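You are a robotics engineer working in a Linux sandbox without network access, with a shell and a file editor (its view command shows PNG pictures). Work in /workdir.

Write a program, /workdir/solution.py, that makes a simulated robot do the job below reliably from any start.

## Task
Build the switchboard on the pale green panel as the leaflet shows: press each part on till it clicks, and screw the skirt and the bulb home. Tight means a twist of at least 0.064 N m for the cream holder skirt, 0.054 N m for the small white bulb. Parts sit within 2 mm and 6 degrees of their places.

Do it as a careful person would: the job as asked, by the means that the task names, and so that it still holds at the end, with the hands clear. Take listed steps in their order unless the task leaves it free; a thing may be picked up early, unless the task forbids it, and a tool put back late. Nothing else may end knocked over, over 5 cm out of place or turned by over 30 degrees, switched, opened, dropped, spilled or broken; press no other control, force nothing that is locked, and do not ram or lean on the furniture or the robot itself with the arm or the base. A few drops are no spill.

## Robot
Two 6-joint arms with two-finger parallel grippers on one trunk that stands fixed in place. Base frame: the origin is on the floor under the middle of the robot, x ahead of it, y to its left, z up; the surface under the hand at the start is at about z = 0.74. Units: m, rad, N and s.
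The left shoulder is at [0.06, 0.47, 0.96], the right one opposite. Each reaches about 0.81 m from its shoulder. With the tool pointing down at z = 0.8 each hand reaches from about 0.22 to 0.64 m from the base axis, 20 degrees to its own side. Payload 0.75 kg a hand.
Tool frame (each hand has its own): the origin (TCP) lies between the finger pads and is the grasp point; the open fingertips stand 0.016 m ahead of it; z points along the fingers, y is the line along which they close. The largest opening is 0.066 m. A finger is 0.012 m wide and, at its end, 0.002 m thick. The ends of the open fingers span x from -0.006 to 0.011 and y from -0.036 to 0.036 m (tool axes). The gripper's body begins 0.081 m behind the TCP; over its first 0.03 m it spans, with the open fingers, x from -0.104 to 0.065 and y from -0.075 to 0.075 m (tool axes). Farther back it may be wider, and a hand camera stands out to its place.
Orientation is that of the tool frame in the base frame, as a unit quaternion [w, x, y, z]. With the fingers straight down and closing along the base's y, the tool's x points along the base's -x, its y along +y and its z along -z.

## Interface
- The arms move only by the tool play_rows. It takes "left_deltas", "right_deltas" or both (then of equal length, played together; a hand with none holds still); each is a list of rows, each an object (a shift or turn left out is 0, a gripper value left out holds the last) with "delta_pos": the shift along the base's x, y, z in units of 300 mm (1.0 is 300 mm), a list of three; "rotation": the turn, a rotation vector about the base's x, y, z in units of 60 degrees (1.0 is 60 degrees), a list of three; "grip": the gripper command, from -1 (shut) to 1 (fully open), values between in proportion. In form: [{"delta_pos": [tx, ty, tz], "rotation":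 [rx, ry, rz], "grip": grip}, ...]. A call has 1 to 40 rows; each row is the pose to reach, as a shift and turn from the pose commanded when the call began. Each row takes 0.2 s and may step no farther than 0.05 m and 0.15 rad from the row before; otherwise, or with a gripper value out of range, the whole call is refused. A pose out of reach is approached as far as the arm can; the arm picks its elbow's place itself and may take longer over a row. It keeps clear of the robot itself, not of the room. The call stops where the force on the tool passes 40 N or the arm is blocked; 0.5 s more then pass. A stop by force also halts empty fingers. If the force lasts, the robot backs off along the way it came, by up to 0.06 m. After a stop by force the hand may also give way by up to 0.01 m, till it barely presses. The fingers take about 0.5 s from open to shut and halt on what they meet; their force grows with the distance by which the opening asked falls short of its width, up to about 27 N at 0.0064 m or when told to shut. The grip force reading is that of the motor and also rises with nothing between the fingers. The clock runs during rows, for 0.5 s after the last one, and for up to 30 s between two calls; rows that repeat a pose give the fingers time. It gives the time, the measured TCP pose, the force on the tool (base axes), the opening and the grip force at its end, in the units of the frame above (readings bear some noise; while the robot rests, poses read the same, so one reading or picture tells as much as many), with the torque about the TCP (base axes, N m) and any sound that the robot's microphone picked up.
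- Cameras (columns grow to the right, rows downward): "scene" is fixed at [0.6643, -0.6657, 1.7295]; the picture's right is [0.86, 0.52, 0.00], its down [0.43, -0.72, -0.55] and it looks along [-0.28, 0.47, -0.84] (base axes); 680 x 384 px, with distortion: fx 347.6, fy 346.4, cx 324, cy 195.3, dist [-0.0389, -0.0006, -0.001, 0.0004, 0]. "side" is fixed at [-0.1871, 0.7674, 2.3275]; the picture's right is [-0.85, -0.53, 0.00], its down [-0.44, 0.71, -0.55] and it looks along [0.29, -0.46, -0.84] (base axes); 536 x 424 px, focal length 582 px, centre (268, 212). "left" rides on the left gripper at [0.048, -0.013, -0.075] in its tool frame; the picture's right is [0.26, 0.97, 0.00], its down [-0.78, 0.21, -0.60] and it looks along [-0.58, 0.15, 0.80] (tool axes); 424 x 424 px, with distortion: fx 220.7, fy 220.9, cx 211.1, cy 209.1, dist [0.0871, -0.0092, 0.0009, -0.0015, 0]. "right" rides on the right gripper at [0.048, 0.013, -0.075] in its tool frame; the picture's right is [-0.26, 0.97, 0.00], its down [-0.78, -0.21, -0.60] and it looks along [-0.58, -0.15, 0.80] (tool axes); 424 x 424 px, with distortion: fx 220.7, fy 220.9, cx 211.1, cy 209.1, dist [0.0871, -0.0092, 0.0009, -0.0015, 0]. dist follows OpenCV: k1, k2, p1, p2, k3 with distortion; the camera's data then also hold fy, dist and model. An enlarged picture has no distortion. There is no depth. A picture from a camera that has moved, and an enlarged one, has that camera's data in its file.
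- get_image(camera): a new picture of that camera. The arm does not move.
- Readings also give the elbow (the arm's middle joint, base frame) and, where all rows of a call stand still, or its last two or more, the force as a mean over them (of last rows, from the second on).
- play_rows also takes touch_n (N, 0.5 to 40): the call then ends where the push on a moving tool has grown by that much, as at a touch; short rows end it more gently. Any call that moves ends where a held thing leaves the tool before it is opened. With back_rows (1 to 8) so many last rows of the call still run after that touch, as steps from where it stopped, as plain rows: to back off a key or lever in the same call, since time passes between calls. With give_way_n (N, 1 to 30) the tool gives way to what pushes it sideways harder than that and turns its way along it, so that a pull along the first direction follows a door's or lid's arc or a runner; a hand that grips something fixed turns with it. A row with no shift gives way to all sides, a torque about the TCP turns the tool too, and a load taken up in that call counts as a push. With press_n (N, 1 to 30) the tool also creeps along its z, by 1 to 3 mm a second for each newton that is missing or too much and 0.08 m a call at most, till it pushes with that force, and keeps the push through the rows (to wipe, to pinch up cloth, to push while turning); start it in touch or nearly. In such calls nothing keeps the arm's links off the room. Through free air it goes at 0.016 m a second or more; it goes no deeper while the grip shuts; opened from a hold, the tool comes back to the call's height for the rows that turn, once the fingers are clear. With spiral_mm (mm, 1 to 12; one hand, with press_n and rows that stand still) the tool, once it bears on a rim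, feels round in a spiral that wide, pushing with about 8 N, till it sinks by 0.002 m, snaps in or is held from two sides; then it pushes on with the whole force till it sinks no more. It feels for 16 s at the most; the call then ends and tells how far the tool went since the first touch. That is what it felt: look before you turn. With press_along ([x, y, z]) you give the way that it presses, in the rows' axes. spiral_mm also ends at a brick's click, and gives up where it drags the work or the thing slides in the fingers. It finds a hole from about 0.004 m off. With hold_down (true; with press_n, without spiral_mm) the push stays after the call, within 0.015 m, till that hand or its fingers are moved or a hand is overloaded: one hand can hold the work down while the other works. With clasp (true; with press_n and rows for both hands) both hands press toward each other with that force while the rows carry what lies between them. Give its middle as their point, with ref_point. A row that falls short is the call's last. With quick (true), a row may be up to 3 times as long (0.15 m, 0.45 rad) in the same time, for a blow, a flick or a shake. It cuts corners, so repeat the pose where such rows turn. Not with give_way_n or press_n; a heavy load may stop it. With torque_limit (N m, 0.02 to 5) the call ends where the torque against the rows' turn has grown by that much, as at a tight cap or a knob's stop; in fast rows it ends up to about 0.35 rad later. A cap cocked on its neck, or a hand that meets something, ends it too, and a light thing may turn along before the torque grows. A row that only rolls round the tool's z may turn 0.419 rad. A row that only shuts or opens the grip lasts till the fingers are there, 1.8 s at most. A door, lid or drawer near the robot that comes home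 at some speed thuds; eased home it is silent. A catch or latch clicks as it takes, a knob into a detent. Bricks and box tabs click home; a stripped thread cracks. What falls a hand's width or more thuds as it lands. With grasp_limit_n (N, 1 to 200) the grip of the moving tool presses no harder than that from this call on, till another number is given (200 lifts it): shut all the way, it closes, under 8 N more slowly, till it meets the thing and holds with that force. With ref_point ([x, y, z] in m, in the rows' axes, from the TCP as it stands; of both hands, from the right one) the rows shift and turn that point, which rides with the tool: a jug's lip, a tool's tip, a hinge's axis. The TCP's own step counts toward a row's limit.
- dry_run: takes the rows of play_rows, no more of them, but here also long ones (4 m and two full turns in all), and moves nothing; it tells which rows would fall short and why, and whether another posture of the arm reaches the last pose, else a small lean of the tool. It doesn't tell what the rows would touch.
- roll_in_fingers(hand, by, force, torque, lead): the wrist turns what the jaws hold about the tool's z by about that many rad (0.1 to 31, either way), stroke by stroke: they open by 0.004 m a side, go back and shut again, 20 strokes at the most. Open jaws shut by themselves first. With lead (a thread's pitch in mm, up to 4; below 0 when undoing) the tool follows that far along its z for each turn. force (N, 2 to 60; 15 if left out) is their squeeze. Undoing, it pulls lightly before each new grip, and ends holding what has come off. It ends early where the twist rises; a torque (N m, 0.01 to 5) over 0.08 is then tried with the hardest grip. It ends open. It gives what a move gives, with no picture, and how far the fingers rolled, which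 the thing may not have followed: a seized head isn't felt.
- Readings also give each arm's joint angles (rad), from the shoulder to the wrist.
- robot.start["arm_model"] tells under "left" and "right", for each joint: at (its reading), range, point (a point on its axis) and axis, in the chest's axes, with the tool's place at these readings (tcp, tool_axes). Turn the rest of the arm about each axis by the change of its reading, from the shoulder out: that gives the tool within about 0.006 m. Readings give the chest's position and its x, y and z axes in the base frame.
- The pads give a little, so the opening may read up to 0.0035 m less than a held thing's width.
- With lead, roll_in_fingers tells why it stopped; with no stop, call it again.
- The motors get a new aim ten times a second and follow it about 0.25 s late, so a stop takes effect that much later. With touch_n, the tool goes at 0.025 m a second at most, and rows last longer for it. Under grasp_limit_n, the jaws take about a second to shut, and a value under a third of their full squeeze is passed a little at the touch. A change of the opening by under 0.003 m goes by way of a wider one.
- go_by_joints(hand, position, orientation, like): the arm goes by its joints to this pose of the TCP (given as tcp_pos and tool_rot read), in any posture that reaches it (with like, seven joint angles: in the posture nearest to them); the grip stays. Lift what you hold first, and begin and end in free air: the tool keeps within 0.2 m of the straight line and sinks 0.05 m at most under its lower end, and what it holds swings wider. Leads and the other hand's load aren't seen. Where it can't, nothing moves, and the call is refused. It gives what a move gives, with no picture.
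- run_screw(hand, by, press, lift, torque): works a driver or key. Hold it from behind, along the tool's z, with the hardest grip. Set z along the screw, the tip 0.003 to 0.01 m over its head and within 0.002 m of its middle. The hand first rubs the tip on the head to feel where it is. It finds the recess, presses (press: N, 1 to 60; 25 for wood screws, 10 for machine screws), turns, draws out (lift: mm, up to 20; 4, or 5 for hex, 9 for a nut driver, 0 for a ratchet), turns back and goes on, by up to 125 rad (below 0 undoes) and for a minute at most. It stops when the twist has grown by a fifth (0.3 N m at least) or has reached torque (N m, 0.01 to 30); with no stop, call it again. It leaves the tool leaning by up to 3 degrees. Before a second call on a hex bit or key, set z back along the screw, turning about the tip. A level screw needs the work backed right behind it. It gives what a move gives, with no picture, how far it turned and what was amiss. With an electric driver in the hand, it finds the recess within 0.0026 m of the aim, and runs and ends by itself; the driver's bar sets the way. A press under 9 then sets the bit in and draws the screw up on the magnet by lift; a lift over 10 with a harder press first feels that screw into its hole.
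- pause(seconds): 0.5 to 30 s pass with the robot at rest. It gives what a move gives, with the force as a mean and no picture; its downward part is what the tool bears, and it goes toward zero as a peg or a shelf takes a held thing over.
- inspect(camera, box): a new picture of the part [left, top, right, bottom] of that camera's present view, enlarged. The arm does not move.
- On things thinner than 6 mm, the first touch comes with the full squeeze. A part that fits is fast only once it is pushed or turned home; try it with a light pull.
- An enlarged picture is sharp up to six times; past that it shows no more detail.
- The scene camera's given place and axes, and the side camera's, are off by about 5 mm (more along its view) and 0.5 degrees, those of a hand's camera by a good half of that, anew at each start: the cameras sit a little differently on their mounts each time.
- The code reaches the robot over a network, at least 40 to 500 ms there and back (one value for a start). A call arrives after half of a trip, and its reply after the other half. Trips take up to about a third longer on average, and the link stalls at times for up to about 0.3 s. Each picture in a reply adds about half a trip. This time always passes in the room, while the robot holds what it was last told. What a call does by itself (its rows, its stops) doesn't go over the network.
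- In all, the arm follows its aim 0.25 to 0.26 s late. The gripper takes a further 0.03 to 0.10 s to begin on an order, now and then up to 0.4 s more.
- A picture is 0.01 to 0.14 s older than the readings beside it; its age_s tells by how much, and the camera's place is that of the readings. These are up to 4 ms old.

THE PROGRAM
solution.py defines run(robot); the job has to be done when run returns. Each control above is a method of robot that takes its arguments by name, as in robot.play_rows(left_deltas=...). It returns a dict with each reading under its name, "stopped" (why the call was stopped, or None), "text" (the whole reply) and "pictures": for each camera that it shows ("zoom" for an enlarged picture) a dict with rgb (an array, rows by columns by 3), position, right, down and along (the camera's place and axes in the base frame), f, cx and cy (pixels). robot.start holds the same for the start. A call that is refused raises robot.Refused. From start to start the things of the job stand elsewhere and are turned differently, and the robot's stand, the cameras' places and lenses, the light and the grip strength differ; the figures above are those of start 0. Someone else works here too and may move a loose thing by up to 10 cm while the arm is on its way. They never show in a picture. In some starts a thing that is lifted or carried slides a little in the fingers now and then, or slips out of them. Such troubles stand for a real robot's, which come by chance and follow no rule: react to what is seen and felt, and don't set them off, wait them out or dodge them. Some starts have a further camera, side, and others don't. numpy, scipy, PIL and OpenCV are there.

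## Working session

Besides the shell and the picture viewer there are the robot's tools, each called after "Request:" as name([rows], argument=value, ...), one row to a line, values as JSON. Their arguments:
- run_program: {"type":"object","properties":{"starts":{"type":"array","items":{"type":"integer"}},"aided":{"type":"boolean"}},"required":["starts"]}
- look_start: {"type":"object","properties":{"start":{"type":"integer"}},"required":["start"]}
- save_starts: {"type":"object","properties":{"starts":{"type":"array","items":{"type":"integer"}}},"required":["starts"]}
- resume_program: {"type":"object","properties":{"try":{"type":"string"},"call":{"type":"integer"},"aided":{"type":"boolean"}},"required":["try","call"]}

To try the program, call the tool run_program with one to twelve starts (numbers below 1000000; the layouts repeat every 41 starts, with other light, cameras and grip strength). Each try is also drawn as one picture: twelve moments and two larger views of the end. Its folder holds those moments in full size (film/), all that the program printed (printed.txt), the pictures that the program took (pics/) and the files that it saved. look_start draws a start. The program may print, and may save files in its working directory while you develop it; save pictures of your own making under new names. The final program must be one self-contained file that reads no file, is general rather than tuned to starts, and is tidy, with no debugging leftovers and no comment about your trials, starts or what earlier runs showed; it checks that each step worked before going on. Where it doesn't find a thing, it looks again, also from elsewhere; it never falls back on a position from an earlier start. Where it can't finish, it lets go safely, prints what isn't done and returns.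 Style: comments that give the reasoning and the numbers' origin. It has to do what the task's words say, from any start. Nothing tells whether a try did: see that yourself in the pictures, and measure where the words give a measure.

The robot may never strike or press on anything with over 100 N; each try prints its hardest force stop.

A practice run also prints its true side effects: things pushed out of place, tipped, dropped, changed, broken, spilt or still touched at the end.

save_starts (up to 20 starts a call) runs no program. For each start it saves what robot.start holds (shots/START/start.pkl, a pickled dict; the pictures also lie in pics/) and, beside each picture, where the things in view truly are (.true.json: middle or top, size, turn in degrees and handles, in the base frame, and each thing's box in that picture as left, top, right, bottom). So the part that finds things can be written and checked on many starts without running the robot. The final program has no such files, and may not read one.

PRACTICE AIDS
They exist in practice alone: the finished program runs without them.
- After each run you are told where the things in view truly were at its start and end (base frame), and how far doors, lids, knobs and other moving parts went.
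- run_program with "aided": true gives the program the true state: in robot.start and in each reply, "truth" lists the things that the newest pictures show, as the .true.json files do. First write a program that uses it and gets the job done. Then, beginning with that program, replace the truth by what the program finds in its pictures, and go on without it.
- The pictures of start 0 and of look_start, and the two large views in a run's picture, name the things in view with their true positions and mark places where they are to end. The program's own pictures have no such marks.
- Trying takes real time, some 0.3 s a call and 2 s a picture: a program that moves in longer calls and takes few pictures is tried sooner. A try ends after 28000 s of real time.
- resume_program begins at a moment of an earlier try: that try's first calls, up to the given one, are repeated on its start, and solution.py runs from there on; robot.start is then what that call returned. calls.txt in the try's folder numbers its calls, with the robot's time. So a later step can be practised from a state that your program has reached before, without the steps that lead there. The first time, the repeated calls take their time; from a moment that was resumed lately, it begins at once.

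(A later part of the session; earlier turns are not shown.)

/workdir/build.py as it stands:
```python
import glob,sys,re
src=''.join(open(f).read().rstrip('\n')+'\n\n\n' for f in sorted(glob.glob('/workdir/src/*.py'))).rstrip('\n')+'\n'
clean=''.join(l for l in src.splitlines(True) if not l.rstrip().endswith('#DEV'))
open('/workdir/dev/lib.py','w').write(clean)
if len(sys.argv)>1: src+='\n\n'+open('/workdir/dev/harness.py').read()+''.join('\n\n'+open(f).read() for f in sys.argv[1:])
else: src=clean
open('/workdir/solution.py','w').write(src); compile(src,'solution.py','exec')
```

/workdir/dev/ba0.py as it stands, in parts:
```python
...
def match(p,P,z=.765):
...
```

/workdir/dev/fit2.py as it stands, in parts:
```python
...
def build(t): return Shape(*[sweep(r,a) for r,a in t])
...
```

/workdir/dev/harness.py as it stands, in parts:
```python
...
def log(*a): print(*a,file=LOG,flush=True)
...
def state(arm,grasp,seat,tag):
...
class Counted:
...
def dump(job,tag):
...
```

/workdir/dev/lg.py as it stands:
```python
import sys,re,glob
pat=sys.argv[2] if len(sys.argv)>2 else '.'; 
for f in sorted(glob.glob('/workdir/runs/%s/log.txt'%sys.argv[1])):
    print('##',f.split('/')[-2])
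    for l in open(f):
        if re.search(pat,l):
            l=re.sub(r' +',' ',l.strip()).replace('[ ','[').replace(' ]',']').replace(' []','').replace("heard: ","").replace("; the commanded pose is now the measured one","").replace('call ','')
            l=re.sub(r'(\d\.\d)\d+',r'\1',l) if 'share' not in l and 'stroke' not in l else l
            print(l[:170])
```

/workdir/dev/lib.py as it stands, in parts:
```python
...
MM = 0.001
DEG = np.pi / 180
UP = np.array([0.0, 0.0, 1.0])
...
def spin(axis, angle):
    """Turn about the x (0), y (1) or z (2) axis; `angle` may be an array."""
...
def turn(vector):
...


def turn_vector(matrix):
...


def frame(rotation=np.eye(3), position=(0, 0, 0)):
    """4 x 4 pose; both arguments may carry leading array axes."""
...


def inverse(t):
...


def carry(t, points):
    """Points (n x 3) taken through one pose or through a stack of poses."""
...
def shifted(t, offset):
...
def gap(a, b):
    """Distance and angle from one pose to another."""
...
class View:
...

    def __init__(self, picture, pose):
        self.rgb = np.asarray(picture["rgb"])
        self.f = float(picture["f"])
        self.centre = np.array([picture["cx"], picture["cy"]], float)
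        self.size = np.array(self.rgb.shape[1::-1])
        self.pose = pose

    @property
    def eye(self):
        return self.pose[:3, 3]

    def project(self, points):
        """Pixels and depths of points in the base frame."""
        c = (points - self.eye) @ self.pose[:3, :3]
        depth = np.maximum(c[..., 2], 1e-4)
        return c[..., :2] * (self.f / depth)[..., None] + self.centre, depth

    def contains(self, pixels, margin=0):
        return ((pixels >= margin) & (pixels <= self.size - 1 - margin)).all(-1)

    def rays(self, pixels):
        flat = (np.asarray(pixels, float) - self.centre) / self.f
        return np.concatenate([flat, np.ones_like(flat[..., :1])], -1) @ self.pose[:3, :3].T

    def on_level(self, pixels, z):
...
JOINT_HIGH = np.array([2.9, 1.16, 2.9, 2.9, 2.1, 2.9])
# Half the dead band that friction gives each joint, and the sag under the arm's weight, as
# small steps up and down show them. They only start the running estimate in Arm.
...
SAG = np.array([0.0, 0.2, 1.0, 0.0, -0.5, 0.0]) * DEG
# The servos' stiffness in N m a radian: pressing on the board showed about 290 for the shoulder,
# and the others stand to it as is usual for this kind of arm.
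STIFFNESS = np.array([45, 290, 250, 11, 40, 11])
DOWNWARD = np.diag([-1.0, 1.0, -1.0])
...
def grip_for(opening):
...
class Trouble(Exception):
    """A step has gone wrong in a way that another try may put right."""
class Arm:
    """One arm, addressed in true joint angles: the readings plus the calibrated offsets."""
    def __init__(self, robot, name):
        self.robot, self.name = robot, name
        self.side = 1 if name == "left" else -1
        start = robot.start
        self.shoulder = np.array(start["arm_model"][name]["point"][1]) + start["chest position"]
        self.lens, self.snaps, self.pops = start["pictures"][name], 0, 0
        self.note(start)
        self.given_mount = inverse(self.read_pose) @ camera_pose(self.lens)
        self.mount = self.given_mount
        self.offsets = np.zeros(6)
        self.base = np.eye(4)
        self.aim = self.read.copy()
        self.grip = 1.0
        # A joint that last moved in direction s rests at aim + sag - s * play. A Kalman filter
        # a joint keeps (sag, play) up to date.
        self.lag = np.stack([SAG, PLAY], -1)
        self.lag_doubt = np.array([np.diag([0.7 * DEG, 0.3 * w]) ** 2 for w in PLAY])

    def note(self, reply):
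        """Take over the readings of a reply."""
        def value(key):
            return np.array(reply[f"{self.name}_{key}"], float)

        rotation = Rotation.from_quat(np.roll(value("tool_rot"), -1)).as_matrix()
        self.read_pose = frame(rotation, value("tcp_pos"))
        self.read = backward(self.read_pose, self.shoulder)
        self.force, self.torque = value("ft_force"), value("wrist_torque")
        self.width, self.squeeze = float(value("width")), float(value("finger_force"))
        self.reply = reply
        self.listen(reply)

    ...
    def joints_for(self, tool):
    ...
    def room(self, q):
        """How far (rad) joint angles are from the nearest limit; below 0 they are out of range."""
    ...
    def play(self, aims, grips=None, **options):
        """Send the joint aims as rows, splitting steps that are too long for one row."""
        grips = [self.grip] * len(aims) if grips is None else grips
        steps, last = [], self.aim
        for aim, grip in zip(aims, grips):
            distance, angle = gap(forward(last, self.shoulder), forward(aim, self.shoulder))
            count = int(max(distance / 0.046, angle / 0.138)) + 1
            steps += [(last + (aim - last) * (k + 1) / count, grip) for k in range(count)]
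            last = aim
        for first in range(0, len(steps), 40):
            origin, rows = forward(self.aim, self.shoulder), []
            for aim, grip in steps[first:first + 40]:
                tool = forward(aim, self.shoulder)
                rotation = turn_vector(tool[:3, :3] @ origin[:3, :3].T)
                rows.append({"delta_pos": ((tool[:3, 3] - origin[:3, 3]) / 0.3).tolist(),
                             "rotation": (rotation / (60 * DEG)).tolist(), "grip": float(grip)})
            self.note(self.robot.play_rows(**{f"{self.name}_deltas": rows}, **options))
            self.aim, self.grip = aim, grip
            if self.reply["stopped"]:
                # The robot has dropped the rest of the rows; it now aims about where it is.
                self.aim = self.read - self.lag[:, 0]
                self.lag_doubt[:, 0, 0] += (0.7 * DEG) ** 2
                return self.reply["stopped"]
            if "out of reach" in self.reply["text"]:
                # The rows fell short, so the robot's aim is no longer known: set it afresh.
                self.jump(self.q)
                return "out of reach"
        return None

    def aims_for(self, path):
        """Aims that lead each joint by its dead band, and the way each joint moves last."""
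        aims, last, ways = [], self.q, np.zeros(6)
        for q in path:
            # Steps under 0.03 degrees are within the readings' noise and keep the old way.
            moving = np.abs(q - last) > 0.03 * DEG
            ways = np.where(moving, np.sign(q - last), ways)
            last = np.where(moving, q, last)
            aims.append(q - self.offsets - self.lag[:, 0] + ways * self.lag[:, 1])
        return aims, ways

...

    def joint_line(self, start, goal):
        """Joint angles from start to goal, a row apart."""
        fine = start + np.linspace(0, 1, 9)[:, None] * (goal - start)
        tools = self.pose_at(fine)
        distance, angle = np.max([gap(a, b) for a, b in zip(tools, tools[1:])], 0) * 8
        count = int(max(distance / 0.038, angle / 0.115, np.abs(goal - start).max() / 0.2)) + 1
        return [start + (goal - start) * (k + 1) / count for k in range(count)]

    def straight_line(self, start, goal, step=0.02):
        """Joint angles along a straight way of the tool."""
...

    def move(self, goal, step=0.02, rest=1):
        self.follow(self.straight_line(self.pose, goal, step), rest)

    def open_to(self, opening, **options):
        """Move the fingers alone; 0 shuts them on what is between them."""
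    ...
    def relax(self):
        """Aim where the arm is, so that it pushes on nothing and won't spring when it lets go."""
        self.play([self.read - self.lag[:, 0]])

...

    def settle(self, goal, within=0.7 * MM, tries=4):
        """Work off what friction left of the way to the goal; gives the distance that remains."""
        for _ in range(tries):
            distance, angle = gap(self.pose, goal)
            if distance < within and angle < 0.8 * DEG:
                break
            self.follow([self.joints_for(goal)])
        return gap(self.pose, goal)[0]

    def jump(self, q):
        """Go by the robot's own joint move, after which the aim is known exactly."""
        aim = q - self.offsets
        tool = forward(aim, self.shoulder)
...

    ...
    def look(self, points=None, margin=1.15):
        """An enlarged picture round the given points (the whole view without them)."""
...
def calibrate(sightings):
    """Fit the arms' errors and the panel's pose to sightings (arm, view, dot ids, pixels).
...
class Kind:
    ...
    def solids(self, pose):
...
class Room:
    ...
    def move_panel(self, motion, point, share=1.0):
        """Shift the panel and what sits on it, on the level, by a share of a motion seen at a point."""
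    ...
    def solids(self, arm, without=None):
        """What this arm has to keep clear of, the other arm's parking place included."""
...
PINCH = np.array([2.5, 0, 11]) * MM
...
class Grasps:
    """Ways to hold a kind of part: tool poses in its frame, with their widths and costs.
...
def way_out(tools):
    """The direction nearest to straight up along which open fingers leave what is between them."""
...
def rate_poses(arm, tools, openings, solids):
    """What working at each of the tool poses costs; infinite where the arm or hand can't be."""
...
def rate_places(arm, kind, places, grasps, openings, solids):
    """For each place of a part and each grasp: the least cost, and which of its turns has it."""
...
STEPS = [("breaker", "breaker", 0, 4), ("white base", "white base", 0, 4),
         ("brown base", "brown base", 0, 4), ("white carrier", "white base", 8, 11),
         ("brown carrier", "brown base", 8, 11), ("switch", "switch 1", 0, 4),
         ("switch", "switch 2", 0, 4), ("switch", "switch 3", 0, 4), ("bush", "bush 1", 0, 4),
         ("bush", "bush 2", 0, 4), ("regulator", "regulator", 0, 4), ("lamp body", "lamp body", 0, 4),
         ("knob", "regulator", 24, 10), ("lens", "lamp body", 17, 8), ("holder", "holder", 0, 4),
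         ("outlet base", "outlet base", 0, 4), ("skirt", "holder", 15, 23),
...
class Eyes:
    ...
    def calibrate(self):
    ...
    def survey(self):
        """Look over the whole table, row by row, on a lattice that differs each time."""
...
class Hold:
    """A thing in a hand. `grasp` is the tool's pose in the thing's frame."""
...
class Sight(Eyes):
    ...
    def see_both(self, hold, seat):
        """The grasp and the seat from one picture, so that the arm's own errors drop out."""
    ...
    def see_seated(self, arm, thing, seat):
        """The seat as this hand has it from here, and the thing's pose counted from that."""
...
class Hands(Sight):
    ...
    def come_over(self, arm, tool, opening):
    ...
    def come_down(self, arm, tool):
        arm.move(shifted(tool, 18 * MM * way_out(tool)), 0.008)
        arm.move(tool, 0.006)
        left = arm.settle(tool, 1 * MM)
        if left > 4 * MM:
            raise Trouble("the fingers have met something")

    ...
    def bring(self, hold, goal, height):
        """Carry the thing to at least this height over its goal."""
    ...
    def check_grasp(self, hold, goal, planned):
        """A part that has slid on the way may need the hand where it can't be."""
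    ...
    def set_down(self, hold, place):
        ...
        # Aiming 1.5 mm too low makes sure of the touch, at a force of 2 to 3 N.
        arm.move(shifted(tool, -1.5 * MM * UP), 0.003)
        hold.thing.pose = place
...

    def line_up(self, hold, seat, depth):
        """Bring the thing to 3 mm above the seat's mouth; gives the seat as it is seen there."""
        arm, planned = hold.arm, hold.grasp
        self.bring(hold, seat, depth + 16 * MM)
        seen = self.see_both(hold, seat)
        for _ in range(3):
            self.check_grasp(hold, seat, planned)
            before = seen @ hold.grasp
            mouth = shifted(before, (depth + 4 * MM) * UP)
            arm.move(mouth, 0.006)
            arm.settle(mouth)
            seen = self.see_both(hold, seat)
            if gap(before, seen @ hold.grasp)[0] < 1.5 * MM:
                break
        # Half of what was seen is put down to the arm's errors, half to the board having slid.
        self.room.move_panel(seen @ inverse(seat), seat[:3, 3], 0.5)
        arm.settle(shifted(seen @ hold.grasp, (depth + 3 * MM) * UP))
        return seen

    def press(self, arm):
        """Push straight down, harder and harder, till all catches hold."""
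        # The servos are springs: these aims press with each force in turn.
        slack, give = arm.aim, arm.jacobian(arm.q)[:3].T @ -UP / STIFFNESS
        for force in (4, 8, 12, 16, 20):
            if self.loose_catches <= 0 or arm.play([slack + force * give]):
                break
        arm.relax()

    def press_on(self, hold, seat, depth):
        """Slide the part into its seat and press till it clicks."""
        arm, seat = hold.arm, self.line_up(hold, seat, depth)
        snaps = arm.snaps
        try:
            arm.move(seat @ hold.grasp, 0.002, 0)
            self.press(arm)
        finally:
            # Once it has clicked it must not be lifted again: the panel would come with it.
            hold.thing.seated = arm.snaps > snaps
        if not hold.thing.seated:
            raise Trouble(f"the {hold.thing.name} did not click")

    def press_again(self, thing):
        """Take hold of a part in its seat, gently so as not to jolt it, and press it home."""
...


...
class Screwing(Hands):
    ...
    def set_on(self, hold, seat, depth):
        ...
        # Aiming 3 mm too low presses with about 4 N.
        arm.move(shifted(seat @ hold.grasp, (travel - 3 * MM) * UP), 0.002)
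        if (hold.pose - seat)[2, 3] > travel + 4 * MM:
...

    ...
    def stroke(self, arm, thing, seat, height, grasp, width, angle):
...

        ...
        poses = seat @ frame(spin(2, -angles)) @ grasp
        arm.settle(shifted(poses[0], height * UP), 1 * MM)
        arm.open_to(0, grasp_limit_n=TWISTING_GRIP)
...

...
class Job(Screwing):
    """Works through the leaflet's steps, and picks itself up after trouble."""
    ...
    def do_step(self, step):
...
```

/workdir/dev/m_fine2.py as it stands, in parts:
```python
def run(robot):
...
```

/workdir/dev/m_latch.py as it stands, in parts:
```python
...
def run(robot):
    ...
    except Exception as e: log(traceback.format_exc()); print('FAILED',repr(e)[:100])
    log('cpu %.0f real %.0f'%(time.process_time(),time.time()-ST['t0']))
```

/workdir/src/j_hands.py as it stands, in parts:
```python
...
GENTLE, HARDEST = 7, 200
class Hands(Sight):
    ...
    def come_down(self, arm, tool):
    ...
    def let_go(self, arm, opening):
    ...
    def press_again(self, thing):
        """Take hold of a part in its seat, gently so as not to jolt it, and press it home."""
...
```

```bash
cd /workdir && python3 dev/lg.py '017_start3' '.' | sed -n 6,36p | cut -c1-140; python3 dev/lg.py '017_start12' '.' | grep -A22 "'knob', " | cut -c1-140 | head -24;  python3 dev/lg.py '017_start6' '.' | grep -A34 "'lamp body', 'lamp" | cut -c1-140 | head -36
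```

```text
001_survey holder 0 q0.7 (372 -329); breaker 2 q0.4 (511 168); cover 10 q0.5 (303 -233); regulator 15 q0.6 (613 -345); outlet base 0 q0.6 (3
== state 14 96 t 170 real 163
===== ('holder', 'holder', 0, 4)
002_see holder 0 q0.8 (373 -329)
003_see
plan right total 0.0 take 0.0 pinch [0. 0. 22.5] lean in part 0 0.0 w 31
004_lying share 0.84 [-0.67 -0.08 -0.26]
at [0.7 -0.8 0.5] [-7. -3.7 3.9]
005_held share 0.76 w 30.1 [0.35 0.86 -0.21] [-0.27 0.03 -0.13]
006_held share 0.73 w 30.1 [-0.05 -0.01 -0.09] [-0.02 0.1 0.03]
007_panel share 0.61 [0.03 -0.65 -0.29] [0.18 -0.14 -0.25]
008_held share 0.73 w 30.1 [0. 0.02 -0.02] [-0.03 0.03 -0.04]
009_panel share 0.62 [-0.34 -0.77 -0.25] [0.05 0.08 -0.66]
mouth [-0.3 0.7 7.4] [-0. 0.0 0.1] [-10.7 -7.4 1.7] 30.1
in [-0.3 0.9 4.0] [0.0 0.0 0.1] [4.5 2.7 8.3] 30.1
F2 [0.3 1.3 3.1] [0.0 0.4 -0.0] [7. 4.4 11.7] 30.2
F4 [0.3 1.2 3.1] [0.1 0.4 -0.0] [1.7 3.2 10.9] 30.1
F6 [0.4 1.3 2.9] [-0.0 0.4 -0.1] [8.5 6.3 12.8] 30.1
F8 [0.4 1.2 2.8] [-0.0 0.4 -0.3] [7.9 5.8 14.6] 30.1
F10 [0.5 1.3 2.3] [0.0 0.5 -0.4] [6.3 3.8 13.8] 30.2
F12 [0.4 1.3 2.2] [0.0 0.5 -0.4] [15.3 8.7 15.7] 30.2
F14 [0.4 1.2 2.1] [0.0 0.5 -0.4] [8.1 5.7 17.1] 30.2
F16 [0.3 1. 2.1] [0.0 0.5 -0.4] [0.9 -0.3 15.4] 30.2
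F18 [0.2 0.8 2.1] [0.1 0.5 -0.4] [10.3 6.1 20.] 30.2
F20 [0.1 0.8 1.9] [0.1 0.6 -0.4] [7.1 3.5 20.5] 30.2
F22 [0.0 0.6 1.8] [0.1 0.6 -0.4] [17.3 12.1 22.7] 30.2
F24 [-0.0 0.5 1.7] [0.1 0.6 -0.3] [15.2 9.6 24.4] 30.2
010_held share 0.81 w 30.2 [-0.29 -0.04 -0.57] [1.48 -3.73 0.03]
relaxed [-0.1 0.5 2.1] [0.1 0.6 -0.2] [11. 6.3 2.1] 30.2
011_panel share 0.63 [-0.69 -0.78 -0.94] [0.24 -0.08 0.07]
012_seated share 0.79 [-3.1 -1.36 3.62] [-3.08 5.06 0.06]
===== ('knob', 'regulator', 24, 10)
028_see knob 0 q0.7 (325 -288)
029_see
plan right total 0.6 take 0.0 pinch [0. 0. 12.] lean in part 0 0.0 w 24
030_lying share 0.66 [0.28 -0.04 0.74]
at [0.7 0.5 -0.0] [2.1 2.3 7.2]
031_held share 0.68 w 23.1 [1.82 0.92 -0.39] [0.23 1.89 0.01]
032_held share 0.73 w 23.1 [0.25 0.13 -0.37] [-0.1 -0.1 0.02]
033_panel share 0.67 [0.36 1.33 -0.03] [0.17 -0.31 -0.08]
034_held share 0.71 w 23.1 [0.09 0.03 -0.11] [-0.05 0.07 0.03]
035_panel share 0.67 [0.29 0.94 0.13] [0.34 -0.25 -0.07]
mouth [-0.8 0.5 12.5] [-0.1 0.0 0.0] [4.3 4.6 -7.2] 23.1
in [0.8 2.6 10.2] [-0.2 -0.8 0.0] [-13.4 -14.7 9.] 23.1
036_panel share 0.67 [0.24 0.94 0.39] [-0.2 0.01 0.17]
037_seated share 0.20 [-0.16 -0. -1.4] [-0.26 -0.92 -0.01]
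TROUBLE the knob is not to be seen in its seat press_on>see_seated
038_again share 0.56 [0.39 0.24 -0.48]
039_see
040_see
041_see breaker 0 q0.7 (353 268)
042_see
leaflet 0.9 [255.5 -87.1 -18.7]
043_survey breaker 0 q0.3 (353 269); bulb 79 q0.6 (645 -222); outlet base 0 q0.6 (433 -506); switch 0 q0.7 (684 308); white base 0 q0.7 (418
===== ('lamp body', 'lamp body', 0, 4)
068_see lamp body 0 q0.5 (326 384)
069_see
plan left total 1.7 take 0.2 pinch [0. 0. 14.5] lean in part 23 1.0 w 18
070_lying share 0.87 [0.46 0.46 0.07]
at [-0.3 0.4 0.1] [-8.1 1.6 4.]
071_held share 0.75 w 16.5 [0.18 1.45 -0.56] [-0.05 -1.62 -0.04]
072_held share 0.71 w 16.5 [0.11 0.04 -0.18] [-0.18 0.53 -0.07]
073_panel share 0.72 [0.04 -0.16 0.67] [-0.16 -0.03 -0.14]
074_held share 0.71 w 16.5 [-0.18 0.11 0.01] [-0.6 -1.38 -0.28]
075_panel share 0.71 [0.11 -0.27 0.54] [-0.12 -0.03 -0.18]
mouth [-1.6 0.8 2.6] [-0.2 -0.4 -0.] [-5.2 5.3 -7.] 16.5
soft 11.4
in [1.7 -0.4 4.6] [0.1 0.5 0.1] [5.5 -4.9 5.1] 16.8
F2 [1.7 -0.3 4.3] [0.0 0.4 0.2] [-6.2 8.1 7.1] 16.8
F4 [0.7 -0.1 3.9] [0.2 0.1 0.1] [2.8 -4.1 8.5] 16.8
F6 [0.2 -0.3 3.1] [0.2 0.0 0.1] [-2.5 5.4 9.] 17.0
F8 [-2.2 0.5 0.6] [0.3 -0.5 0.3] [-9.4 11.6 10.] 17.0
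F10 [-2.5 0.7 0.5] [0.4 -0.6 0.7] [-5.8 8.1 11.6] 17.0
F12 [-3.2 1.1 -0.0] [0.5 -0.8 0.9] [-4. 5.3 12.9] 17.1
F14 [-4.6 1.8 -1.8] [0.7 -1.2 0.8] [9.4 -11.8 15.1] 17.1
F16 [-5. 2.2 -2.7] [0.7 -1.4 0.9] [11.4 -11.3 15.2] 17.0
F18 [-4.9 2.3 -2.8] [0.8 -1.3 0.9] [1.7 0.9 17.3] 17.0
F20 [-5.1 2.6 -2.7] [0.9 -1.6 1.0] [-3.5 5.9 16.5] 16.9
F22 [-5.3 2.7 -2.7] [1.1 -1.6 1.2] [6.3 -4.7 18.3] 16.9
F24 [-5.3 2.7 -2.8] [1.2 -1.7 1.1] [15.9 -16.3 20.8] 16.9
076_held share 0.65 w 16.9 [0.25 0.39 -0.75] [-0.27 0.34 -0.12]
relaxed [-5.6 2.2 -2.7] [1.1 -1.6 0.9] [5.8 -6.7 0.1] 16.9
077_panel share 0.69 [-0.76 0.49 0.89] [0.03 0.04 -0.05]
078_seated share 0.83 [-0.08 0.27 1.61] [-0.57 0.06 0.]
balance 1
UNBALANCED 1
== state 13 363 t 594 real 693
===== ('lens', 'lamp body', 17, 8)
079_see lens 0 q0.8 (286 423)
```

```bash
cd /workdir && python3 - <<'EOF'
import re,glob
for f in sorted(glob.glob('runs/017_start*/log.txt')):
    L=open(f).read().split('\n'); name=None; out=[]
    for i,l in enumerate(L):
        if l.startswith('====='): name=l.split("'")[1]
        if re.match(r'\s+F\d+ ',l) and 'snap' in l:
            p=re.findall(r'-?\d+\.\d*',L[i-2]); c=re.findall(r'-?\d+\.\d*',l)
            out.append('%s %s z %s->%s f %s'%(name,l.split()[0],p[2] if len(p)>2 else '',c[2],p[8] if len(p)>8 else ''))
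    print(f.split('/')[1],'; '.join(out))
EOF
python3 dev/lg.py '017_start3' '.' | sed -n '/235 mend/,/after test/p' | cut -c1-100 | tail -22;  python3 dev/lg.py '017_start3' '.' | grep -B8 '235 mend' | cut -c1-100
```

```text
017_start12 holder F2 z 7.03->6.24 f 9.4; regulator F2 z 2.34->1.14 f 5.4
017_start16 lens F8 z -2.16->-2.45 f 9.3; brown base F4 z 1.35->0.35 f 12.3; brown carrier F4 z 6.93->0.51 f 16.5
017_start3 holder F12 z -0.2->-0.44 f 5.2; regulator F2 z 2.55->0.56 f 4.7; outlet base F6 z 1.04->0.05 f 5.; lamp body F2 z 2.02->0.1 f 5.2; lens F10 z -1.45->-2.34 f 6.8; brown base F8 z 1.43->0.24 f 7.; brown carrier F10 z 4.02->1.01 f 10.7
017_start6 holder F6 z 0.9->-0.1 f 7.; regulator F2 z 3.32->1.52 f 7.2; knob F2 z 2.65->1.56 f 7.8; outlet base F6 z 1.51->0.43 f 6.4; cover F4 z 0.12->-0.67 f 6.6; lens F2 z 2.22->0.8 f 5.6; brown base F6 z 1.14->-0.08 f 7.
F12 [-0.4 -0.7 -0.4] [0.1 -0.2 0.0] [7.2 7.5 15.8] 22.7
up2 [-0.4 -0.7 0.6] [-0.0 -0.1 0.1] [-7.2 -8. 2.5] 22.7
back [-0.3 -0.6 0.6] [-0.0 -0.1 0.1] [-7.2 -9.3 2.9] 22.7
F4 [-0.3 -0.6 0.4] [-0.2 -0.0 0.1] [-9.8 -9.8 4.8] 22.7
F8 [-0.5 -0.7 -0.3] [-0.3 0.1 0.1] [-0.9 -2.6 8.3] 22.7
F12 [-0.5 -0.7 -0.4] [-0.3 0.1 0.2] [-3.3 -3.5 9.8] 22.7
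up3 [-0.5 -0.9 2.7] [-0.3 0.1 0.2] [3.4 3.5 -9.5] 22.7
back [-0.2 -0.7 0.7] [0.0 -0.1 0.2] [-3.9 -3.8 4.3] 22.7
F4 [-0.3 -0.8 0.3] [0.0 -0.1 0.2] [4.5 3.1 8.5] 22.7
F8 [-0.3 -0.7 -0.6] [0.0 -0.1 0.1] [6.4 6.6 12.] 22.7
F12 [-0.3 -0.7 -0.7] [0.0 -0.1 0.1] [-0.1 -0.9 12.8] 22.7
up5 [-0.6 0.3 7.0] [0.0 0.0 0.2] [2.5 3.2 -8.1] 22.7
back [-0.0 0.0 1.1] [-0.1 -0.0 0.4] [1.4 1.2 4.7] 22.7
F4 [-0.3 -0.1 0.2] [-0.1 -0.0 0.4] [-2.5 -1. 5.7] 22.7
F8 [-0.2 -0.2 -0.8] [0.0 -0.0 0.4] [6.9 7.9 13.7] 22.7
F12 [-0.2 -0.2 -0.9] [0.0 -0.0 0.4] [9.5 9.3 16.5] 22.7
up8 [-0.2 -0.5 7.8] [-0.0 -0.3 0.2] [1.5 1.6 -8.7] 22.7
back [0.7 0.2 1.4] [0.1 -0.3 0.2] [-2.4 -0.5 4.7] 22.7
F4 [0.1 0.0 -0.4] [0.0 -0.1 0.3] [-6.9 -8.3 8.] 22.7
F8 [0.2 0.0 -0.5] [0.0 -0.1 0.3] [4.4 4.4 11.] 22.7
F12 [0.3 0.0 -0.6] [0.1 -0.0 0.3] [-1.2 -2.5 13.5] 22.7
balance after test 1
T 0.2 [0.3 -0.3 0.0] [0.3 0.3 -1.3]
T 0.2 [0.3 -0.2 0.0] [0.4 0.4 -1.4]
T 0.3 [-0.1 -0.1 0.0] [0.6 0.6 -1.8]
T 0.3 [-0.2 0.3 0.] [0.5 0.6 -2.3]
T 0.3 [-0.1 0.3 -0.0] [0.5 0.5 -2.3]
T 0.3 [0.2 -0.2 0.0] [0.4 0.5 -2.5]
T 0.4 [-0.0 -0.1 0.0] [0.7 0.8 -2.9]
T 0.4 [-0.1 -0.1 0.0] [0.8 0.8 -2.9]
!! 235 mend ['pop']
```

```bash
cd /workdir && cp -r src old/src_ctx4 && python3 - <<'EOF'
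p='src/b_arm.py'; s=open(p).read()
def rep(a,b,cnt=1):
    global s
    assert s.count(a)>=1,a
    s=s.replace(a,b)
i=s.index("# Half the dead band"); j=s.index("# The servos' stiffness")
s=s[:i]+'''# Friction and the arm's weight leave each joint off its aim: by the first row after it has moved
# forward, by the second after it has moved back. Small steps to and fro show these figures,
# which only start the running estimate in Arm.
LAG = np.array([[-0.14, 0.37, 0.2, -0.11, -0.08, -0.08], [0.14, 2.8, 0.7, 0.11, 0.2, 0.08]]) * DEG
# The arm trembles as it moves, so in steps smaller than these a joint lags less than that.
TREMBLE = np.array([0.05, 0.02, 0.15, 0.15, 0.18, 0.12]) * DEG
'''+s[j:]
i=s.index("        # A joint that last moved in direction s"); j=s.index("    def note(self")
s=s[:i]+"        self.lag = LAG.copy()\n\n"+s[j:]
rep('''                self.aim = self.read - self.lag[:, 0]
                self.lag_doubt[:, 0, 0] += (0.7 * DEG) ** 2
''','''                self.aim = self.read.copy()
''')
i=s.index("    def aims_for"); j=s.index("    def joint_line")
s=s[:i]+'''    def lag_after(self, ways):
        """The lag of joints that have moved forward (1), back (-1) or not at all (0)."""
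        return (self.lag[0] * (1 + ways) + self.lag[1] * (1 - ways)) / 2

    def aims_for(self, path):
        """Aims that lead each joint by its lag, and the way each joint moves last."""
        aims, last, ways = [], self.q, np.zeros(6)
        for q in path:
            ways, last = np.clip(ways + (q - last) / TREMBLE, -1, 1), q
            aims.append(q - self.offsets - self.lag_after(ways))
        return aims, ways

    def follow(self, path, rest=1, opening=None, free=True):
        """Go along true joint angles, then stand still for `rest` rows.

        A move through free air also tells how the joints lag in this posture.
        """
        aims, ways = self.aims_for(path)
        aims += [aims[-1]] * rest
        stopped = self.play(aims, None if opening is None else [grip_for(opening)] * len(aims))
        if stopped:
            raise Trouble(stopped)
        if free and rest:
            # About half of each surprise is mere tremble. The shoulder's band is so wide that
            # a move shows only the edge it has run along.
            shares = np.full((2, 6), 0.35)
            shares[:, 1] = 0.5 * (ways[1] == np.array([1, -1]))
            self.lag += shares * np.clip(self.read - self.aim - self.lag_after(ways), -0.8 * DEG, 0.8 * DEG)

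'''+s[j:]
rep('''    def move(self, goal, step=0.02, rest=1):
        self.follow(self.straight_line(self.pose, goal, step), rest)
''','''    def move(self, goal, step=0.02, free=True):
        self.follow(self.straight_line(self.pose, goal, step), free=free)
''')
rep("self.play([self.read - self.lag[:, 0]])","self.play([self.read - self.lag.mean(0)])")
i=s.index("    def settle"); j=s.index("    def jump")
s=s[:i]+'''    def astray(self, goal, point=np.zeros(3)):
        """Where a point of the tool is, counted from where it is at the goal."""
        return carry(self.pose - goal, point[None])[0]

    def steer(self, goal, point=np.zeros(3), free=True):
        """A step of a few millimetres, in which the point's place on the level matters most."""
        pose, jacobian = self.pose, self.jacobian(self.q)
        jacobian[:3] += np.cross(jacobian[3:].T, pose[:3, :3] @ point).T
        error = np.r_[-self.astray(goal, point), turn_vector(goal[:3, :3] @ pose[:3, :3].T)]
        allowed = np.array([0.15 * MM, 0.15 * MM, 0.5 * MM, 0.5 * DEG, 0.5 * DEG, 0.3 * DEG])
        # The elbow is the least exact joint, so it is spared. The shoulder overshoots when it
        # turns back, so it is held still unless the tool is much too low.
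        for shoulder in (1.5, 1e-4):
            effort = np.diag(1 / (np.array([1.5, shoulder, 0.5, 1.5, 1.5, 1.5]) * DEG))
            step = np.linalg.lstsq(np.vstack([jacobian / allowed[:, None], effort]),
                                   np.r_[error / allowed, np.zeros(6)], rcond=None)[0]
            if not -0.3 * DEG < step[1] < 0.03 * DEG:
                break
        self.follow([self.q + step], free=free)

    def settle(self, goal, point=np.zeros(3), within=0.7 * MM, tries=4):
        """Work off what friction left of the way, to `within` on the level and 1.5 mm in height."""
        for _ in range(tries):
            left = self.astray(goal, point)
            if np.linalg.norm(left[:2]) < within and -3 * MM < left[2] < 1.5 * MM and gap(self.pose, goal)[1] < 1.2 * DEG:
                break
            self.steer(goal, point)
        return np.linalg.norm(self.astray(goal, point))

'''+s[j:]
open(p,'w').write(s)

p='src/j_hands.py'; s=open(p).read()
rep('''        arm.move(shifted(tool, 18 * MM * way_out(tool)), 0.008)
        arm.move(tool, 0.006)
        left = arm.settle(tool, 1 * MM)
''','''        arm.move(shifted(tool, 18 * MM * way_out(tool)), 0.008)
        arm.move(shifted(tool, 3 * MM * way_out(tool)), 0.006)
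        left = arm.settle(tool, PINCH, 1 * MM)
''')
rep("arm.move(shifted(tool, -1.5 * MM * UP), 0.003)","arm.move(shifted(tool, -1.5 * MM * UP), 0.003, free=False)")
i=s.index("    def line_up"); j=s.index("    def press_again")
s=s[:i]+'''    def line_up(self, hold, seat, depth):
        """Bring the thing to 3 mm above the seat's mouth; gives the seat as it is seen there."""
        arm, planned = hold.arm, hold.grasp
        self.bring(hold, seat, depth + 18 * MM)
        seen = self.see_both(hold, seat)
        for height in (9 * MM, 6 * MM, 6 * MM):
            self.check_grasp(hold, seat, planned)
            before = seen @ hold.grasp
            arm.move(shifted(before, (depth + height) * UP), 0.006)
            state(arm, hold.grasp, seen, 'near')  #DEV
            seen = self.see_both(hold, seat)
            if gap(before, seen @ hold.grasp)[0] < 1.5 * MM:
                break
        # Half of what was seen is put down to the arm's errors, half to the board having slid.
        self.room.move_panel(seen @ inverse(seat), seat[:3, 3], 0.5)
        for height in (5.5 * MM, 3 * MM):
            if hold.height(seen) > depth + height + 1 * MM:
                arm.steer(shifted(seen @ hold.grasp, (depth + height) * UP), hold.foot)
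                state(arm, hold.grasp, seen, 'step')  #DEV
        arm.settle(shifted(seen @ hold.grasp, (depth + 3 * MM) * UP), hold.foot)
        state(arm, hold.grasp, seen, 'mouth')  #DEV
        return seen

    def slide_in(self, hold, seat, height):
        """Lower the thing to a height over its seat, pressing no harder than about 4 N.

        Where it hangs on an edge, it feels round for the way in. Tells whether it got there.
        """
        arm, snaps, misses = hold.arm, hold.arm.snaps, 0
        while hold.height(seat) > height and arm.snaps == snaps:
            if misses > 5:
                return False
            before = hold.height(seat)
            aside = (misses > 1) * spin(2, misses * np.pi / 2) @ [1.5 * MM, 0, 0]
            down = max(before - 3 * MM, height - 1.2 * MM)
            arm.steer(shifted(seat @ hold.grasp, down * UP + aside), hold.foot, free=False)
            state(arm, hold.grasp, seat, 'in%d' % misses)  #DEV
            misses += hold.height(seat) > before - 0.7 * MM
        return True

    def press(self, arm):
        """Push straight down, harder and harder, till all catches hold."""
        # The servos are springs: these aims press with each force in turn.
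        slack = arm.read - arm.lag_after(np.array([0, 1, 0, 0, 0, 0]))
        give = arm.jacobian(arm.q)[:3].T @ -UP / STIFFNESS
        start = arm.pose  #DEV
        for force in (4, 8, 12, 16, 20, 24):
            if self.loose_catches <= 0 or arm.play([slack + force * give]):
                break
            log('     F%d' % force, arm.astray(start) * 1e3, arm.force)  #DEV
        arm.relax()

    def press_on(self, hold, seat, depth):
        """Slide the part into its seat and press till it clicks."""
        arm, seat = hold.arm, self.line_up(hold, seat, depth)
        snaps = arm.snaps
        try:
            self.slide_in(hold, seat, 7.5 * MM if 'carrier' in hold.thing.name else 2.5 * MM)
            self.press(arm)
            state(arm, hold.grasp, seat, 'relaxed')  #DEV
        finally:
            # Once it has clicked it must not be lifted again: the panel would come with it.
            hold.thing.seated = arm.snaps > snaps
        if not hold.thing.seated:
            raise Trouble(f"the {hold.thing.name} did not click")

    def push_home(self, thing, opening=1 * MM, top=None):
        """Press on the top of a part in its seat with the fingertips."""
        top = thing.kind.blocks[:, 3].max() if top is None else top
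        leans, azimuths = np.meshgrid(np.arange(-52.5, 53, 7.5) * DEG, np.arange(0, 360, 15) * DEG)
        rotations = spin(2, azimuths.ravel()) @ spin(1, leans.ravel()) @ DOWNWARD
        # The tips' end runs from x = -2 to 7 mm; under a leaning hand its lower corner bears.
        tips = np.c_[2.5 + 4.5 * np.sign(leans.ravel()) * np.sign(rotations[:, 2, 0] * -leans.ravel()), 0 * leans.ravel(), 16 + 0 * leans.ravel()] * MM
        touches = frame(rotations, top * UP - (rotations @ tips[..., None])[..., 0])
        choices = []
        for arm in self.arms:
            tools = thing.pose @ touches
            costs = rate_poses(arm, tools, np.full(len(tools), opening), self.room.solids(arm, thing))
            costs += 0.7 * np.abs(arm.joints_for(tools) - arm.q).sum(1) + 3 * (arm is not self.active)
            choices.append((costs.min(), arm, costs.argmin()))
        cost, arm, k = min(choices, key=lambda choice: choice[0])
        if not np.isfinite(cost):
            raise Trouble(f"no hand can press on the {thing.name}")
        self.come_over(arm, thing.pose @ touches[k], opening)
        seat, astray = self.see_seated(arm, thing, thing.pose)
        tool = shifted(seat @ touches[k], astray[2, 3] * UP)
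        arm.move(shifted(tool, 9 * MM * UP), 0.008)
        arm.settle(shifted(tool, 4 * MM * UP), tips[k])
        arm.steer(shifted(tool, -0.5 * MM * UP), tips[k], free=False)
        log('    tips', arm.astray(tool, tips[k]) * 1e3, arm.force)  #DEV
        self.press(arm)
        arm.move(shifted(arm.pose, 25 * MM * UP), 0.008)

'''+s[j:]
open(p,'w').write(s)

p='src/i_sight.py'; s=open(p).read()
rep('''    @property
    def firm(self):''','''    @property
    def foot(self):
        """The middle of the thing's bottom, in the tool frame."""
        return inverse(self.grasp)[:3, 3]

    def height(self, seat):
        return (self.pose - seat)[2, 3]

    @property
    def firm(self):''')
open(p,'w').write(s)
p='src/k_screw.py'; s=open(p).read()
rep("arm.settle(shifted(poses[0], height * UP), 1 * MM)","arm.settle(shifted(poses[0], height * UP), PINCH, 1 * MM)")
rep("(travel - 3 * MM) * UP), 0.002)","(travel - 3 * MM) * UP), 0.002, free=False)")
open(p,'w').write(s)
p='src/h_work.py'; s=open(p).read()
rep('("lens", "lamp body", 17, 8)','("lens", "lamp body", 15, 10)')
open(p,'w').write(s)
EOF
grep -n "lag\b\|lag\[" src/*.py | grep -v "^src/b_arm" ; python3 - <<'EOF'
import sys; sys.path.insert(0,'/workdir/dev')
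import subprocess; subprocess.run('cd /workdir && python3 build.py',shell=True)
from lib import *
for l in (-30,30):
    R=spin(1,l*DEG)@DOWNWARD; print(l,R[2,0])
EOF
```

```text
-30 -0.49999999999999994
30 0.49999999999999994
```

```bash
cd /workdir && python3 - <<'EOF'
p='src/j_hands.py'; s=open(p).read()
i=s.index("        leans, azimuths = np.meshgrid"); j=s.index("        touches = frame(")
s=s[:i]+'''        leans, azimuths = np.mgrid[-52.5:53:7.5, 0:360:15].reshape(2, -1) * DEG
        rotations = spin(2, azimuths) @ spin(1, leans) @ DOWNWARD
        # The tips' end runs from x = -2 to 7 mm; under a leaning hand its lower corner bears.
        tips = ([2.5, 0, 16] - np.sign(leans)[:, None] * [4.5, 0, 0]) * MM
'''+s[j:]
open(p,'w').write(s)
EOF
cat > dev/m_latch2.py <<'EOF'
REL={'knob':5.5,'cover':4.5,'lens':6}
class Exp(Job):
    def press_on(s,hold,seat,depth):
        if hold.thing.name not in REL: return Job.press_on(s,hold,seat,depth)
        seat=s.line_up(hold,seat,depth)
        if not s.slide_in(hold,seat,REL[hold.thing.name]*MM): raise Trouble('stuck')
        hold.thing.seated=True; hold.arm.relax()
    def mend(s):
        if s.part.name in REL and s.loose_catches>0: s.push_home(s.part); s.see_seated(s.active,s.part,s.part.pose)
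        log('  balance',s.loose_catches); return True
    def grip(s,t):
        G=Grasps(t.kind); arm=s.active; op=G.widths+8*MM; c,k=rate_places(arm,t.kind,t.pose[None],G.poses,op,s.room.solids(arm,t)); j=(c[0]+G.costs).argmin(); g=t.kind.turns[k[0,j]]@G.poses[j]
        s.come_over(arm,t.pose@g,op[j]); seat,_=s.see_seated(arm,t,t.pose); s.come_down(arm,seat@g); arm.open_to(0,grasp_limit_n=GENTLE); arm.open_to(0,grasp_limit_n=HARDEST); log('  gripped',s.loose_catches)
        return arm,seat,inverse(seat)@arm.pose,op[j]
    def test(s,t,how,order):
        log('  TEST',t.name,how,order); arm,seat,g,op=s.grip(t); sl=arm.read-arm.lag_after(np.array([0,-1. if how=='pull' else 0,0,0,0,0])); J=arm.jacobian(arm.q); give=(J[:3].T@UP*2 if how=='pull' else J[3:].T@-UP*.05)/STIFFNESS
        for k in range(0,13):
            if s.loose_catches>0 or arm.play([sl+k*give]): break
        state(arm,g,seat,'popped k%d'%k); arm.relax(); H=Hold(arm,t,g,op-8*MM)
        if s.loose_catches>0:
          for o in order:
            if o=='p' or o.isdigit():
                if o!='p': arm.move(shifted(seat@g,int(o)*MM*UP),.004); state(arm,g,seat,'up'+o); arm.look(carry(t.pose,t.kind.shape.corners),2)
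                s.slide_in(H,seat,2.5*MM); s.press(arm)
            if o=='o': arm.open_to(op); arm.open_to(0,grasp_limit_n=GENTLE); arm.open_to(0,grasp_limit_n=HARDEST); log('  regripped',s.loose_catches); s.press(arm)
            if o=='t': s.slide_in(H,seat,2.5*MM); s.let_go(arm,op); s.push_home(t); log('  after',o,s.loose_catches); (s.loose_catches>0) and s.press_again(t); log('  after again',s.loose_catches); s.due-=s.loose_catches; return
            log('  after',o,s.loose_catches)
            if s.loose_catches<=0: break
        s.let_go(arm,op); s.due-=s.loose_catches
def run(robot):
    S=os.getcwd().split('start')[-1]; robot=Counted(robot); V={'3':0,'6':1,'12':2,'16':3}[S]
    O=[('p','3','6','12','20','t'),('t',),('p','o','t'),('p','20','t')]
    try:
        job=Exp(robot); job.calibrate(); a=job.active
        for opt in (dict(touch_n=.5),dict(torque_limit=.02)):
            q=a.q; a.move(shifted(a.pose,.02*UP)); a.move(shifted(a.pose,-.01*UP)); l0=(a.read-a.aim)/DEG; P=a.pose
            st=a.play(a.aims_for(a.straight_line(P,shifted(P,-.015*UP)@frame(spin(2,.5)),.002))[0],**opt); r0=a.read; a.play([a.aim]*3); r1=a.read; a.move(shifted(a.pose,-.01*UP),free=False)
            log('STOP',st and st[:40],l0,'creep',(r1-r0)/DEG,'lag',(a.read-a.aim)/DEG); a.jump(q)
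        job.survey()
        for k in (10,12,15,17,11,13,8,14):
            dump(job,'%02d'%k); log('=====',STEPS[k]); job.do_step(STEPS[k])
            if k in(17,8,14): job.test(job.part,'twist' if k==14 else 'pull',O[(V+{17:1,8:0,14:2}[k])%4])
        dump(job,'end')
    except Exception as e: log(traceback.format_exc()); print('FAILED',repr(e)[:100])
    log('cpu %.0f real %.0f'%(time.process_time(),time.time()-ST['t0']))
CAP=1700
EOF
python3 build.py dev/m_latch2.py
```

```text
(no output)
```

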